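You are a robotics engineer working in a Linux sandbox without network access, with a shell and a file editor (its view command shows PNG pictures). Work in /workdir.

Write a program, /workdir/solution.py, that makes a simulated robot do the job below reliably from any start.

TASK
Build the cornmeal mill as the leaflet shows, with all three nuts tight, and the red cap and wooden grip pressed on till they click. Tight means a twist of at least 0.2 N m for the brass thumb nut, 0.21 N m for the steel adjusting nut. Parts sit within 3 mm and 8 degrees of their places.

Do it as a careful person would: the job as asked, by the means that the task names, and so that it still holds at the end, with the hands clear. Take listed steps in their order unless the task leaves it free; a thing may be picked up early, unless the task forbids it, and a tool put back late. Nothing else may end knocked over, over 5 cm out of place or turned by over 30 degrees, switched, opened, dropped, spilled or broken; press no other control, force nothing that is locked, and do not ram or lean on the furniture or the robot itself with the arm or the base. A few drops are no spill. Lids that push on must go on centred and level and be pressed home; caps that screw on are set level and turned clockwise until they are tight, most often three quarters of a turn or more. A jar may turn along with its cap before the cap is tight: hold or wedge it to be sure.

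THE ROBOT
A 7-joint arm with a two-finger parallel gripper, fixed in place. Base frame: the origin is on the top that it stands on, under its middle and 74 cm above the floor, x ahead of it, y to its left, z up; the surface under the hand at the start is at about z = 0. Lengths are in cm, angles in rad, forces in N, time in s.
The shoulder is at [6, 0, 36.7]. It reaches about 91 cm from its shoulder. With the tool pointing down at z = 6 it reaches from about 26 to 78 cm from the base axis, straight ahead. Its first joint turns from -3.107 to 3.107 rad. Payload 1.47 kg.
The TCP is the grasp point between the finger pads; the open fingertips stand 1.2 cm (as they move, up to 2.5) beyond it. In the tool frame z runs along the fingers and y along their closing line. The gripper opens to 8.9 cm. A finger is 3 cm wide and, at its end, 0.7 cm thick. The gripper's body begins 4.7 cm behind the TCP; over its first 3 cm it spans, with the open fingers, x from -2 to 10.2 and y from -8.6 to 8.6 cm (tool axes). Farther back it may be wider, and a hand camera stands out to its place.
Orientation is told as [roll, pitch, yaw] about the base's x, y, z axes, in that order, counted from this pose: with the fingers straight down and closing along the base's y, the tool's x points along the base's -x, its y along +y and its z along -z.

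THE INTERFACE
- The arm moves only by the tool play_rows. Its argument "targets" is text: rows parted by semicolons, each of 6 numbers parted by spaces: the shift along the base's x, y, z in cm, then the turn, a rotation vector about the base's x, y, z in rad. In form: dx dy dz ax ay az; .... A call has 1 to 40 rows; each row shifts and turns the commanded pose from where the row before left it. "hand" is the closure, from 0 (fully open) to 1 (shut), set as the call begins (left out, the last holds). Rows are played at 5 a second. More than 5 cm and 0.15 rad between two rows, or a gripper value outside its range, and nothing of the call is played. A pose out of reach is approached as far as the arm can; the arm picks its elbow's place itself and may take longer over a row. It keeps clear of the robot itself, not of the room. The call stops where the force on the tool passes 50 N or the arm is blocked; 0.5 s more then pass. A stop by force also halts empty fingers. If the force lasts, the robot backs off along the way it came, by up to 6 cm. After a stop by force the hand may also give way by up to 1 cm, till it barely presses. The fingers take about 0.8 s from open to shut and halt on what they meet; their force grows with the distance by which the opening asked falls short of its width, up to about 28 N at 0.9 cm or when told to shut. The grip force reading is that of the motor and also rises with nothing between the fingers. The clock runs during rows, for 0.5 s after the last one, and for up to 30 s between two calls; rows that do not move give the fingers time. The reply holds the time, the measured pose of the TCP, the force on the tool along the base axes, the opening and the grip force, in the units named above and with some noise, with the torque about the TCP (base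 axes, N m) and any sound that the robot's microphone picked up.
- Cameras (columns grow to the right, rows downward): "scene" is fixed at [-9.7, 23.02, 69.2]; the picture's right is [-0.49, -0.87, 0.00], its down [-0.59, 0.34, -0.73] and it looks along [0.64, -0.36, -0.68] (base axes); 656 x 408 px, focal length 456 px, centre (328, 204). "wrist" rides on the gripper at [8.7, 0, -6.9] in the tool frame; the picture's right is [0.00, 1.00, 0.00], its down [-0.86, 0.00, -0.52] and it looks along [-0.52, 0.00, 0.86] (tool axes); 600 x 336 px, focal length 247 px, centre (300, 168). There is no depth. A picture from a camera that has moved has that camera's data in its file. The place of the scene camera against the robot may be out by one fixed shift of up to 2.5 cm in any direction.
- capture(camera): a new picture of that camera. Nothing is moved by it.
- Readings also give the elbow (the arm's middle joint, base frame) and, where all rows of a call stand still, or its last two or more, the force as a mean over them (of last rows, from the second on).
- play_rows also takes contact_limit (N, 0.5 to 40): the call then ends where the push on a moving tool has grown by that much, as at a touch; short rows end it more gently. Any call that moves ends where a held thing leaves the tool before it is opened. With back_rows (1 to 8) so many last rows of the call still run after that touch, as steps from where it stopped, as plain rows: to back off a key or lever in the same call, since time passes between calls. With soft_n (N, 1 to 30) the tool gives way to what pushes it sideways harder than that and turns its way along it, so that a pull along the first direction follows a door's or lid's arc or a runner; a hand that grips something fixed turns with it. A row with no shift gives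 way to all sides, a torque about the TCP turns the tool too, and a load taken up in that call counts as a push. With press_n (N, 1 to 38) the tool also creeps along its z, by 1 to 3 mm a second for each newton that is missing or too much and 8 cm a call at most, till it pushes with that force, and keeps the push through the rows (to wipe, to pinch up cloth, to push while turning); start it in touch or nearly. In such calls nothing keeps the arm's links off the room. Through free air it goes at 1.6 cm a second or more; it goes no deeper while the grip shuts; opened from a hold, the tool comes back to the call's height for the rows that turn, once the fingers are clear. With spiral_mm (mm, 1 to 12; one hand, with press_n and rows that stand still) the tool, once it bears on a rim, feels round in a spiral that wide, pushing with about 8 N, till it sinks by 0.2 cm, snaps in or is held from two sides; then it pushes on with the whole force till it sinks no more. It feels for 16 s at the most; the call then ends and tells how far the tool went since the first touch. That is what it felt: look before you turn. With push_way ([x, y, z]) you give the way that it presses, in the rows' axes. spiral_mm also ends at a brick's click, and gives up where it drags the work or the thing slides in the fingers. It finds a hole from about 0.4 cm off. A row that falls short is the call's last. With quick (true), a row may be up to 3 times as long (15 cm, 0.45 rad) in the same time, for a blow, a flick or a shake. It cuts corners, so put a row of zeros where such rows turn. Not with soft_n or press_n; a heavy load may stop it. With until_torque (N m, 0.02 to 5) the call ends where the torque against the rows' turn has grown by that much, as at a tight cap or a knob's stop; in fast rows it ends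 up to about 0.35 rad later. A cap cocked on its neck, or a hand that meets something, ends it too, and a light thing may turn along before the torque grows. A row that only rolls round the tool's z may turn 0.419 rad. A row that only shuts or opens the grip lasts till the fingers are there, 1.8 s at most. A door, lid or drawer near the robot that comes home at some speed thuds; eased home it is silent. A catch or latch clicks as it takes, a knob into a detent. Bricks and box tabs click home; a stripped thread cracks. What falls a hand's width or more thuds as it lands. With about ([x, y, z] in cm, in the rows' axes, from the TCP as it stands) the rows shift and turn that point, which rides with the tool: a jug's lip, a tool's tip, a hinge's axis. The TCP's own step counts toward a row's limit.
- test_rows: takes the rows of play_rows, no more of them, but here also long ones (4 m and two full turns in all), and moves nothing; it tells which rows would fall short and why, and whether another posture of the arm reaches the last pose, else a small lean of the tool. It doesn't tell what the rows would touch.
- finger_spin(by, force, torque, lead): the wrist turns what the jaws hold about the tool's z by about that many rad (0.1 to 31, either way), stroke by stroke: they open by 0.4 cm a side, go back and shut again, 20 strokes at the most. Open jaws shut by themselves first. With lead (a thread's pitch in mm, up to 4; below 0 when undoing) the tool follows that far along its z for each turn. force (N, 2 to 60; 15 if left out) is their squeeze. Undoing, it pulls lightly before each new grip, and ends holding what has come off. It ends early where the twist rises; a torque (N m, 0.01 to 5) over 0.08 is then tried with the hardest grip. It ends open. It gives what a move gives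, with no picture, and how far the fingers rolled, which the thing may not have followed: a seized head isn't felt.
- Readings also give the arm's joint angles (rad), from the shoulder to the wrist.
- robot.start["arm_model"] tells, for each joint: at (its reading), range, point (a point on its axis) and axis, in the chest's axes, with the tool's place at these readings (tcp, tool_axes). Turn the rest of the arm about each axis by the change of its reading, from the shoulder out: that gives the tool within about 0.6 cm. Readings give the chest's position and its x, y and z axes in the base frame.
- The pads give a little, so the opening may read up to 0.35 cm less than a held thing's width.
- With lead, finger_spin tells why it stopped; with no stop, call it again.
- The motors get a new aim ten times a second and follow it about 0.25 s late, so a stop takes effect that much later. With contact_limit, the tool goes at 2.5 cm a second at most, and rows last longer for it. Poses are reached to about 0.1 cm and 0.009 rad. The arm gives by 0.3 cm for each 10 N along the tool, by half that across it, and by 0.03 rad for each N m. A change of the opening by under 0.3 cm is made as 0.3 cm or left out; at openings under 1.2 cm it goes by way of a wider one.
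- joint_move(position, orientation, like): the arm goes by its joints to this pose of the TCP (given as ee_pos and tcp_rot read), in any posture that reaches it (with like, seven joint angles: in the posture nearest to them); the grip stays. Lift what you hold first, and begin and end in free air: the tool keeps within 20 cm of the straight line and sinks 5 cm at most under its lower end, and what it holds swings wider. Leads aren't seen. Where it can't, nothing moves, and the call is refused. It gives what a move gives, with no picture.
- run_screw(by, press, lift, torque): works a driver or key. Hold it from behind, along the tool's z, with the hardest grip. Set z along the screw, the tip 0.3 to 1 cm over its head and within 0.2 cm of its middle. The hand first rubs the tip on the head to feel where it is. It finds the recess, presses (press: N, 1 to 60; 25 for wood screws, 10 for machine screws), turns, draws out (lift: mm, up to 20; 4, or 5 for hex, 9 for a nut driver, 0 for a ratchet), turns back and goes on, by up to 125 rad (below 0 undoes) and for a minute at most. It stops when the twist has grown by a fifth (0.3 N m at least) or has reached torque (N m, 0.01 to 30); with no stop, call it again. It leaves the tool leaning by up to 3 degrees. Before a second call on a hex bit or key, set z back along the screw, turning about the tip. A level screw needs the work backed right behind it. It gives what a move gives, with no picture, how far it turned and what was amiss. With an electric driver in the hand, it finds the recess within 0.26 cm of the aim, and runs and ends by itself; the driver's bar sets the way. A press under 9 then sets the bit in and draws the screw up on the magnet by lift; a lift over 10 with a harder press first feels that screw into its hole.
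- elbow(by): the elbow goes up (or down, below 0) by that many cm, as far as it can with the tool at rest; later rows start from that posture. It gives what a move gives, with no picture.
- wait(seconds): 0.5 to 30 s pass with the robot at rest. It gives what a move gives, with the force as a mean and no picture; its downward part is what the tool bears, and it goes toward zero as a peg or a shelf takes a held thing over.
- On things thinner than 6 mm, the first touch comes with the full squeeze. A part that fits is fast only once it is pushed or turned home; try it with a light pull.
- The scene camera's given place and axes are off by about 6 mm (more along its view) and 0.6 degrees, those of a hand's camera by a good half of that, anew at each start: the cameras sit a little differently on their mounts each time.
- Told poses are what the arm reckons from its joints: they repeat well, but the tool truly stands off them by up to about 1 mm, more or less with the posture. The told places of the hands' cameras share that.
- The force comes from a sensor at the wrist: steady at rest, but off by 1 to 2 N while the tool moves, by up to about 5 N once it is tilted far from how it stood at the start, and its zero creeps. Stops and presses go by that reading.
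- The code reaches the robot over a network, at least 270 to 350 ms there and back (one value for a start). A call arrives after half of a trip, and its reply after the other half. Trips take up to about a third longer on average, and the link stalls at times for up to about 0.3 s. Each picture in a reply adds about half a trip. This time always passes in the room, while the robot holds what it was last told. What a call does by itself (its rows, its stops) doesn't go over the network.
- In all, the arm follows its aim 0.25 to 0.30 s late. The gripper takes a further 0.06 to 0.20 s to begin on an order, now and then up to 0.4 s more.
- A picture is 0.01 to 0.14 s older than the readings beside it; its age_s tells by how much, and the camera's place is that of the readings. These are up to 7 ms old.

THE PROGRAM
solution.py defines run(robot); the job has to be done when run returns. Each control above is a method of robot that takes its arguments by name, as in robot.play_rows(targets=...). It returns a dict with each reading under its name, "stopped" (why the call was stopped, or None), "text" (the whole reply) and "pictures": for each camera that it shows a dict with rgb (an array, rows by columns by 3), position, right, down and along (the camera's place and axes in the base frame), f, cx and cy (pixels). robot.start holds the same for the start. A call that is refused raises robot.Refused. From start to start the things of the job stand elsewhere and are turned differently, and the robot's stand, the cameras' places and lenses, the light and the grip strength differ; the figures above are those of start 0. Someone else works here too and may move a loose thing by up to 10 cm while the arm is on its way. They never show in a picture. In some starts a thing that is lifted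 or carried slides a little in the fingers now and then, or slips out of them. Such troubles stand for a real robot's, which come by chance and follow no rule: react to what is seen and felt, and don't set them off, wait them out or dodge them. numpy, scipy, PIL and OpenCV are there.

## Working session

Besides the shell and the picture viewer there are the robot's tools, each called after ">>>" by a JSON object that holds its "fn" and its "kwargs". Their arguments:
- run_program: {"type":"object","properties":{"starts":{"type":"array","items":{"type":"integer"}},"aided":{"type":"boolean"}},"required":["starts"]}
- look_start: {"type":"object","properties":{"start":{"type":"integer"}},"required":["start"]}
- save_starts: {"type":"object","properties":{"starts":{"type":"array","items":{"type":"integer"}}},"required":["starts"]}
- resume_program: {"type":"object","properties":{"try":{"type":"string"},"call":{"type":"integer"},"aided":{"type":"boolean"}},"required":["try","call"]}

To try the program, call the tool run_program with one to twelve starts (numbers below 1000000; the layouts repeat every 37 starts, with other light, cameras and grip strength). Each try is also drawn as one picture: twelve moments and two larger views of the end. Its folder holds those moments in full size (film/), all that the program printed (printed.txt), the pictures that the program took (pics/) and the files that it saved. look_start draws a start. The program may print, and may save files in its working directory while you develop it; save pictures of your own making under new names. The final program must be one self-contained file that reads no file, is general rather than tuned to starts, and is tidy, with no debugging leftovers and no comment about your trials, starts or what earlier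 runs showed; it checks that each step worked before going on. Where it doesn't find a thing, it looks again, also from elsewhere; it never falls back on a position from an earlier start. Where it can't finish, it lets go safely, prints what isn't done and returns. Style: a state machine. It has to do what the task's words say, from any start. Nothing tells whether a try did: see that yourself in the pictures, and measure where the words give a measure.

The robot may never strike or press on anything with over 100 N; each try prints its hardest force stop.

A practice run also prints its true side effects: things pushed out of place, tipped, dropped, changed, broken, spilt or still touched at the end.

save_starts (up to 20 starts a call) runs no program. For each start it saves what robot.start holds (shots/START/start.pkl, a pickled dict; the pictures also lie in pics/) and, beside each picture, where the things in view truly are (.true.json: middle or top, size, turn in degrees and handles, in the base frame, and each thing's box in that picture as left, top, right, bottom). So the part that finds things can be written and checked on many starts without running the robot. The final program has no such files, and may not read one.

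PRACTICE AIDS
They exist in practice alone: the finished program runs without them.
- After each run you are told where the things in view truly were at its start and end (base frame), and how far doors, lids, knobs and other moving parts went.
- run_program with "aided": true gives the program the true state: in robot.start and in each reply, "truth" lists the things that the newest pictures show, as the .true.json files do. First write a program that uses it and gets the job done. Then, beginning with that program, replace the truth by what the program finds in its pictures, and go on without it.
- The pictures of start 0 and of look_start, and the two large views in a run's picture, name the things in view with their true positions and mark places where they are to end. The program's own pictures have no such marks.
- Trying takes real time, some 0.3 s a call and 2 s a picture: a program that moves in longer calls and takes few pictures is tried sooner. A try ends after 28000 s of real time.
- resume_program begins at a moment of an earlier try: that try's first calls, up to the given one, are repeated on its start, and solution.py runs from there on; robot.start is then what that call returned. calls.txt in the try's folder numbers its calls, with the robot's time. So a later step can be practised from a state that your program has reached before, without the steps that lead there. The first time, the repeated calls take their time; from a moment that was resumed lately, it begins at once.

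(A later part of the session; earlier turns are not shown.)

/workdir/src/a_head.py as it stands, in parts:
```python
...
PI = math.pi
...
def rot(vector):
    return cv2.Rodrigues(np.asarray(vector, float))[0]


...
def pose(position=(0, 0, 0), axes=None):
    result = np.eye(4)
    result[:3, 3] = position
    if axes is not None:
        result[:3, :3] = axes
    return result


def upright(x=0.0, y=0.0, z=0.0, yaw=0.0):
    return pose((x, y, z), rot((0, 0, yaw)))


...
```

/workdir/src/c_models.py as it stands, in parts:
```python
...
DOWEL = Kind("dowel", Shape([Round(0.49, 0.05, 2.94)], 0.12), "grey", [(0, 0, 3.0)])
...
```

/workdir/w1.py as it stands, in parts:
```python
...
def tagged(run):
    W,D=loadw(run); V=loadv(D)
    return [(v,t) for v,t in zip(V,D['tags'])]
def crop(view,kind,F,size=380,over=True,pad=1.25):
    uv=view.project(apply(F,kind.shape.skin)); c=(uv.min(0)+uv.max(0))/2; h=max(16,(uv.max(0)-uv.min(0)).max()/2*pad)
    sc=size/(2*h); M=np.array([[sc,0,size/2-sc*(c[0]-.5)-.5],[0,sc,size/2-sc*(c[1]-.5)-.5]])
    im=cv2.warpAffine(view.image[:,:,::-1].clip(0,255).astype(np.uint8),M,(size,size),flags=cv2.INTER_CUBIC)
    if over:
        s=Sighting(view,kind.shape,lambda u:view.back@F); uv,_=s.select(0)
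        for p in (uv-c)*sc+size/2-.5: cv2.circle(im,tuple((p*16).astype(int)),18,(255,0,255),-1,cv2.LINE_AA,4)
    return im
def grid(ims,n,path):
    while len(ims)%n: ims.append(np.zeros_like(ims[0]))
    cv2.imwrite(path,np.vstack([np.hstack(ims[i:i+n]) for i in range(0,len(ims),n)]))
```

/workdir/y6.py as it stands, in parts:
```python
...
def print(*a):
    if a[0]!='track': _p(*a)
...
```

```bash
cd /workdir && cat w1.py; ls runs/050_start38/pics | tail -40 | tr '\n' ' '; cat src/c_models.py | sed -n 1,184p
```

```text
exec(open('vt.py').read())
import sys
def tagged(run):
    W,D=loadw(run); V=loadv(D)
    return [(v,t) for v,t in zip(V,D['tags'])]
def crop(view,kind,F,size=380,over=True,pad=1.25):
    uv=view.project(apply(F,kind.shape.skin)); c=(uv.min(0)+uv.max(0))/2; h=max(16,(uv.max(0)-uv.min(0)).max()/2*pad)
    sc=size/(2*h); M=np.array([[sc,0,size/2-sc*(c[0]-.5)-.5],[0,sc,size/2-sc*(c[1]-.5)-.5]])
    im=cv2.warpAffine(view.image[:,:,::-1].clip(0,255).astype(np.uint8),M,(size,size),flags=cv2.INTER_CUBIC)
    if over:
        s=Sighting(view,kind.shape,lambda u:view.back@F); uv,_=s.select(0)
        for p in (uv-c)*sc+size/2-.5: cv2.circle(im,tuple((p*16).astype(int)),18,(255,0,255),-1,cv2.LINE_AA,4)
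    return im
def grid(ims,n,path):
    while len(ims)%n: ims.append(np.zeros_like(ims[0]))
    cv2.imwrite(path,np.vstack([np.hstack(ims[i:i+n]) for i in range(0,len(ims),n)]))
125_wrist.json 125_wrist.png 141_wrist.json 141_wrist.png 144_wrist.json 144_wrist.png 150_wrist.json 150_wrist.png 159_wrist.json 159_wrist.png 170_wrist.json 170_wrist.png 181_wrist.json 181_wrist.png 220_wrist.json 220_wrist.png 225_wrist.json 225_wrist.png 232_wrist.json 232_wrist.png 240_wrist.json 240_wrist.png 246_wrist.json 246_wrist.png 250_wrist.json 250_wrist.png 257_wrist.json 257_wrist.png 261_wrist.json 261_wrist.png 268_wrist.json 268_wrist.png 275_wrist.json 275_wrist.png 278_wrist.json 278_wrist.png 286_wrist.json 286_wrist.png 293_wrist.json 293_wrist.png # ---------------------------------------------------------------- the robot's own shape (tool frame)

PAD_HALF, FINGER_BACK = 1.5, 1.3
WIDEST = 8.9
CAMERA_PITCH = 0.5433
CAMERA_MOUNT = pose((8.663, 0, -6.957), rot((0, -CAMERA_PITCH, 0)) @ rot((0, 0, PI / 2)))
ARM_AXIS = np.array([6.0, 0.0, 0.0])


def fingertip(opening):
    """How far the fingertips stand beyond the TCP: they swing on links of 5.5 cm."""
    return math.sqrt(5.5 ** 2 - (opening / 2 - 0.9) ** 2) - 3.0


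@functools.lru_cache(maxsize=None)
def pads(opening):
    tip, gap = fingertip(opening), opening / 2
    return Shape([block(-PAD_HALF, PAD_HALF, *sorted((side * gap, side * (gap + 0.7))), tip - 3.9, tip)
                  for side in (-1, 1)])


@functools.lru_cache(maxsize=None)
def hand(opening):
    """All of the hand but its pads."""
    tip, gap = fingertip(opening), opening / 2
    reach = np.interp(opening, (0, 2.7, 5.7, WIDEST), (5.0, 6.2, 7.5, 8.6))
    level = np.interp(opening, (0, 2.7, 5.7, WIDEST), (-4.0, -4.3, -5.0, -6.4))
    palm = [(x * s, y * t, z) for x, y, z in ((2.0, 4.6, -4.7), (2.3, 5.1, -5.6), (3.75, 4.7, -14), (3.75, 3.8, -15))
            for s in (-1, 1) for t in (-1, 1)]
    lens = [(x, y, z) for x in (-1.25, 1.25) for y in (-1.25, 1.25) for z in (-2.5, -0.2)]
    strut = [(x, y, z + t) for x, z in ((3.2, -12.4), (8.4, -8.9)) for y in (-0.5, 0.5) for t in (-0.5, 0.5)]
    pieces = [Hull(palm), Hull(apply(CAMERA_MOUNT, lens)), Hull(strut), block(-5.6, -3, -1.7, 1.7, -11.7, -8.2),
              Round(4.0, -19, -15), block(-1, 1, -5.4, -3, -17.5, -15.4)]
    for side in (-1, 1):
        knuckle = [(gap + 0.1, tip - 3.9), (gap + 1.5, tip - 3.8), (gap + 1.6, tip - 5), (gap * 0.3 + 0.2, -4.9),
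                   (gap * 0.3 + 1.8, -5.5)]
        link = [(gap + 1.0, tip - 4.2), (gap + 3.5, tip - 5.3), (reach, level), (reach - 0.4, level - 1),
                (4.5, level - 2.4)]
        pieces += [block(-0.95, 0.95, *sorted((side * (gap + 0.7), side * (gap + FINGER_BACK))), tip - 4.2, tip - 0.95),
                   Hull([(x, side * y, z) for y, z in knuckle for x in (-1.55, 1.55)]),
                   Hull([(x, side * y, z) for y, z in link for x in (-0.7, 0.7)])]
    return Shape(pieces, 0.7)


def finger_edges(opening):
    """The fingers' outline as the wrist camera sees it."""
    tip, segments = fingertip(opening), []
    for side in (-1, 1):
        face = side * (opening / 2 + 0.02)
        segments += [((1.5, face + side * 0.24, tip - 0.15), (1.5, face + side * 0.58, tip - 0.15)),
                     ((1.2, face, tip - 0.12), (-1.2, face, tip - 0.12)),
                     ((-1.48, face, tip - 0.4), (-1.48, face, tip - 3.0))]
    return Shape([Lines(segments)], 0.12)


# the robot's stand, with the margin that the arm keeps from it by itself
STAND = Shape([Hull([(*corner, z) for inset, z in ((1.1, 4.5), (0, 5.6), (0, 10.7), (1.1, 11.8))
                     for corner in oblong(-13, 14.1 - inset, -14.3 + inset, 24.3 - inset)]),
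               Round(11.3, 0, 6), Round(5.6, 10, 42, at=(6, 0)), Round(3.2, 10, 70, at=(0, 16))], 1.0)


# ---------------------------------------------------------------- the things (each in its own frame, foot at z = 0)

class Kind:
    """What a thing looks like: its shape, its colour at the `probes`, and the turn after which it looks the same
    (0 if it is round). It is searched for at places `grid` apart, by its `outline` from above in the pose `rest`."""

    def __init__(self, name, shape, colour, probes, period=0.0, grid=0.3, rest=np.eye(4)):
        self.name, self.shape, self.colour, self.period, self.grid, self.rest = name, shape, colour, period, grid, rest
        self.probes = apply(rest, probes)
        self.height = float(shape.high[2])
        points, tangents = shape.edges(apply(inv(rest), (0, -1.0, 500.0)))
        points, tangents = apply(rest, points), tangents @ rest[:3, :3].T
        chosen = np.flatnonzero((np.abs(tangents[:, 2]) < 0.95) & (points[:, 2] > 0.05))
        chosen = chosen[(np.arange(min(40, len(chosen))) * 0.618 % 1 * len(chosen)).astype(int)]
        self.outline = points[chosen], tangents[chosen]

    def on_its_side(self, slope):
        """The same thing as it lies with its top end along x, which rises by `slope`."""
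        rest = pose(axes=rot((0, PI / 2 - slope, 0))) @ pose((0, 0, -self.height / 2))
        rest[2, 3] -= apply(rest, self.shape.skin)[:, 2].min()
        probes = [(0, 0, share * self.height) for share in (0.2, 0.4, 0.6, 0.8)]
        return Kind(self.name, self.shape, self.colour, probes, 2 * PI, self.grid, rest)


def around(radius, z):
    return [(radius * math.cos(k * PI / 3), radius * math.sin(k * PI / 3), z) for k in range(6)]


def disc(name, colour, radius, height, bore):
    return Kind(name, Shape([Round(radius, 0, height), Hole(bore, height)], 0.15), colour,
                around((radius + bore) / 2, height))


def tray(name, colour, rim):
    sides = ((-12.5, 12.5, -15.5, -14.8), (-12.5, 12.5, 14.8, 15.5), (-12.5, -11.8, -15.5, 15.5),
             (11.8, 12.5, -15.5, 15.5))
    outline = [((x, -13.5, rim + 0.01), (x, 13.5, rim + 0.01)) for x in (-12.45, 12.45)]
    outline += [((-10.5, y, rim + 0.01), (10.5, y, rim + 0.01)) for y in (-15.45, 15.45)]
    pieces = [block(*side, 0, rim, shown=False) for side in sides]
    shape = Shape(pieces + [Lines(outline)], 0.7)
    probes = [(x, y, TRAY_FLOOR + 0.05) for x in (-10.5, -3.5, 3.5, 10.5) for y in (-13.5, -4.5, 4.5, 13.5)]
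    return Kind(name, shape, colour, probes, PI, 1.0)


def on_leaflet(x, up, off=0.0):
    return x, up * math.sin(LEAFLET_LEAN) - off, up * math.cos(LEAFLET_LEAN)


TRAY_FLOOR = 0.4
DECK, APRON, SLOT_TOP, SLOT_MOUTH = 6.18, 1.13, 4.49, -6.5
SPINDLE_TOP, STUD_TOP, STUD_X, DOWEL_X, CRANK_PIN_X = 20.45, 8.4, 7.5, 1.8, 7.5
KNOB_END, RACK_X, RACK_FLOOR = 6.6, 2.5, 0.3
LEAFLET_LEAN, LEAFLET_HALF, LEAFLET_UP = 0.52, 21.7, 31.0

BASE = Kind("mill base", Shape(
    [block(-9.48, 9.48, -9.98, 6.48, 0.46, APRON), block(-9.48, 9.48, -6.48, 6.48, SLOT_TOP, DECK),
     block(-9.48, -3.46, -6.47, 6.47, APRON, SLOT_TOP), block(3.46, 9.48, -6.47, 6.47, APRON, SLOT_TOP),
     block(-3.5, 3.5, 2.2, 6.48, APRON, SLOT_TOP, shown=False),
     Round(0.38, DECK, SPINDLE_TOP - 0.1, rims=(False, True))]
    + [Hole(0.51, DECK, (x, 0)) for x in (-DOWEL_X, DOWEL_X)]
    + [Round(0.26, DECK, STUD_TOP - 0.04, at=(x, 0), rims=(False, False)) for x in (-STUD_X, STUD_X)], 0.4),
    "dark", [(x, y, DECK) for x in (-8, -4, 4, 8) for y in (-5, 5)] + [(x, -9, APRON) for x in (-7, 7)],
    2 * PI, 0.8)
LEAFLET = Kind("leaflet", Shape(
    [Hull([p for x in (-LEAFLET_HALF, LEAFLET_HALF)
           for p in (on_leaflet(x, 0), on_leaflet(x, LEAFLET_UP), (x, 18, 0))]),
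     Lines([(on_leaflet(x, 0, 0.05), on_leaflet(x, LEAFLET_UP, 0.05)) for x in (-LEAFLET_HALF, LEAFLET_HALF)]
           + [(on_leaflet(-LEAFLET_HALF, up, 0.05), on_leaflet(LEAFLET_HALF, up, 0.05))
              for up in (0.1, LEAFLET_UP)])], 1.0),
    "pale", [on_leaflet(x, up, 0.1) for x in (-20, -12.5, -4, 4, 12.5, 20) for up in (1.5, 9.5, 17)],
    2 * PI, 1.5)
WALL = Shape([block(-70, 70, 18.5, 30, 0, 90)], 5.0)
GREY_TRAY, YELLOW_TRAY = tray("grey tray", "grey", 1.6), tray("yellow tray", "lemon", 1.2)
RACK = Kind("dowel rack", Shape([block(-4.48, 4.48, -1.98, 1.98, 0, 1.2)]
                                + [Hole(0.57, 1.2, (x, 0)) for x in (-RACK_X, RACK_X)], 0.3), "wood",
            [(x, y, 1.2) for x in (-3.8, 0, 3.8) for y in (-1.3, 1.3)], PI, 0.5)
BOX = Kind("scoop box", Shape(
    [block(-3.25, 3.25, -4.15, 4.15, 0, 2.72), Lines(ring_of(oblong(-2.95, 2.95, -3.85, 3.85), 2.72)),
     block(-0.78, 0.78, -6.47, -4.15, 0.55, 2.43)], 0.3),
    "brass", [(0, y, 2.43) for y in (-4.9, -5.4, -5.9)], 2 * PI, 0.5)
DOWEL = Kind("dowel", Shape([Round(0.49, 0.05, 2.94)], 0.12), "grey", [(0, 0, 3.0)])
LOWER = Kind("lower burr", Shape([Round(2.84, 0, 1.79), Hole(0.44, 1.79)]
                                 + [Hole(0.53, 1.79, (x, 0)) for x in (-DOWEL_X, DOWEL_X)]),
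             "grey", around(1.0, 1.79), PI)
BEARING = disc("bearing", "bronze", 1.08, 0.85, 0.43)
UPPER = Kind("upper burr", Shape([Round(2.85, 0, 1.6), Round(1.14, 1.6, 7.41), prism(hexagon(0.94), 7.41, 8.62),
                                  Hole(0.43, 8.62)]), "grey", around(2.0, 1.6), PI / 3)
HOUSING = Kind("housing", Shape(
    [Round(3.68, 0, 4.12), Round(2.59, 4.12, 5.82), Hole(2.19, 5.82), block(-8.78, 8.78, -1.2, 1.2, 0, 0.67)]
    + [Hole(0.35, 0.67, (x, 0)) for x in (-STUD_X, STUD_X)], 0.3), "green", around(3.15, 4.12), PI, 0.5)
THUMB_NUT = Kind("thumb nut", Shape([Round(0.75, 0, 0.62, rims=(True, False)), Round(1.23, 0.62, 1.8),
                                     Hole(0.28, 1.8)], 0.15), "brass", around(0.75, 1.8))
HOPPER = Kind("hopper", Shape([Round(2.14, 0.88, 4.2, top=4.71, rims=(False, True)), Hole(4.28, 4.2),
                               Round(2.1, 0, 0.88, rims=(False, False))], 0.3), "pale", around(3.9, 4.2), grid=0.4)
CRANK = Kind("crank", Shape(
    [Round(1.7, 0, 1.17), Lines(ring_of(hexagon(0.945), 1.17)),
     Hull([(x, y, z) for x in (1.4, 8.5) for y in (-0.77, 0.77) for z in (0, 1.09)],
          [pair for z in (0, 1.09) for pair in ring_of(oblong(1.6, 8.5, -0.77, 0.77), z)[:3]]),
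     Round(0.4, 1.09, 3.5, at=(CRANK_PIN_X, 0), rims=(False, True))]),
    "green", [(x, 0, 1.17) for x in (-1.3, 1.5, 3, 4.5, 6)], 2 * PI, 0.5)
SPACER = disc("spacer", "dark", 1.45, 0.85, 0.43)
STEEL_NUT = disc("adjusting nut", "grey", 1.52, 1.39, 0.38)
GRIP = Kind("wooden grip", Shape([Round(1.08, 0, 2.63, rims=(True, False)),
                                  Round(1.25, 2.63, 3.15, top=1.47, rims=(False, False)),
                                  Round(1.47, 3.15, 4.24, rims=(False, True)),
                                  Round(1.3, 4.24, 4.8, top=0.6, rims=(False, False))], 0.15),
            "wood", around(0.8, 4.5))
CAP = Kind("red cap", Shape([Round(0.86, 0, 1.32), Round(0.75, 1.32, 1.7, top=0.3, rims=(False, False))], 0.12),
           "red", around(0.45, 1.5))
FALLEN = {kind: kind.on_its_side(0.12 if kind is GRIP else 0.0) for kind in (DOWEL, THUMB_NUT, GRIP, CAP)}


class Thing:
    """A thing at a known place."""

    def __init__(self, kind, frame):
        self.kind, self.frame, self.fitted = kind, frame, False

    @property
    def position(self):
        return self.frame[:3, 3]
```

```bash
cd /workdir && cat > e2.py <<'EOF'
exec(open('w1.py').read())
T=tagged('050_start38')
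ims=[]
F=upright(40.2,33.4,6.68,np.radians(23))@pose(axes=rot((0,PI/2,0)))@pose((0,0,-1.5))
for v,t in T[-13:]:
    print(t[0], [ (x['centre'],x['yaw']) for x in t[2] if 'dowel' in x['name']] if len(t)>2 and t[2] else None)
    ims.append(crop(v,DOWEL,F,300,False,2.6))
grid(ims[-12:],4,'v.png')
EOF
python3 e2.py
```

```text
Traceback (most recent call last):
  File "/workdir/e2.py", line 6, in <module>
    print(t[0], [ (x['centre'],x['yaw']) for x in t[2] if 'dowel' in x['name']] if len(t)>2 and t[2] else None)
          ~^^^
KeyError: 0
```

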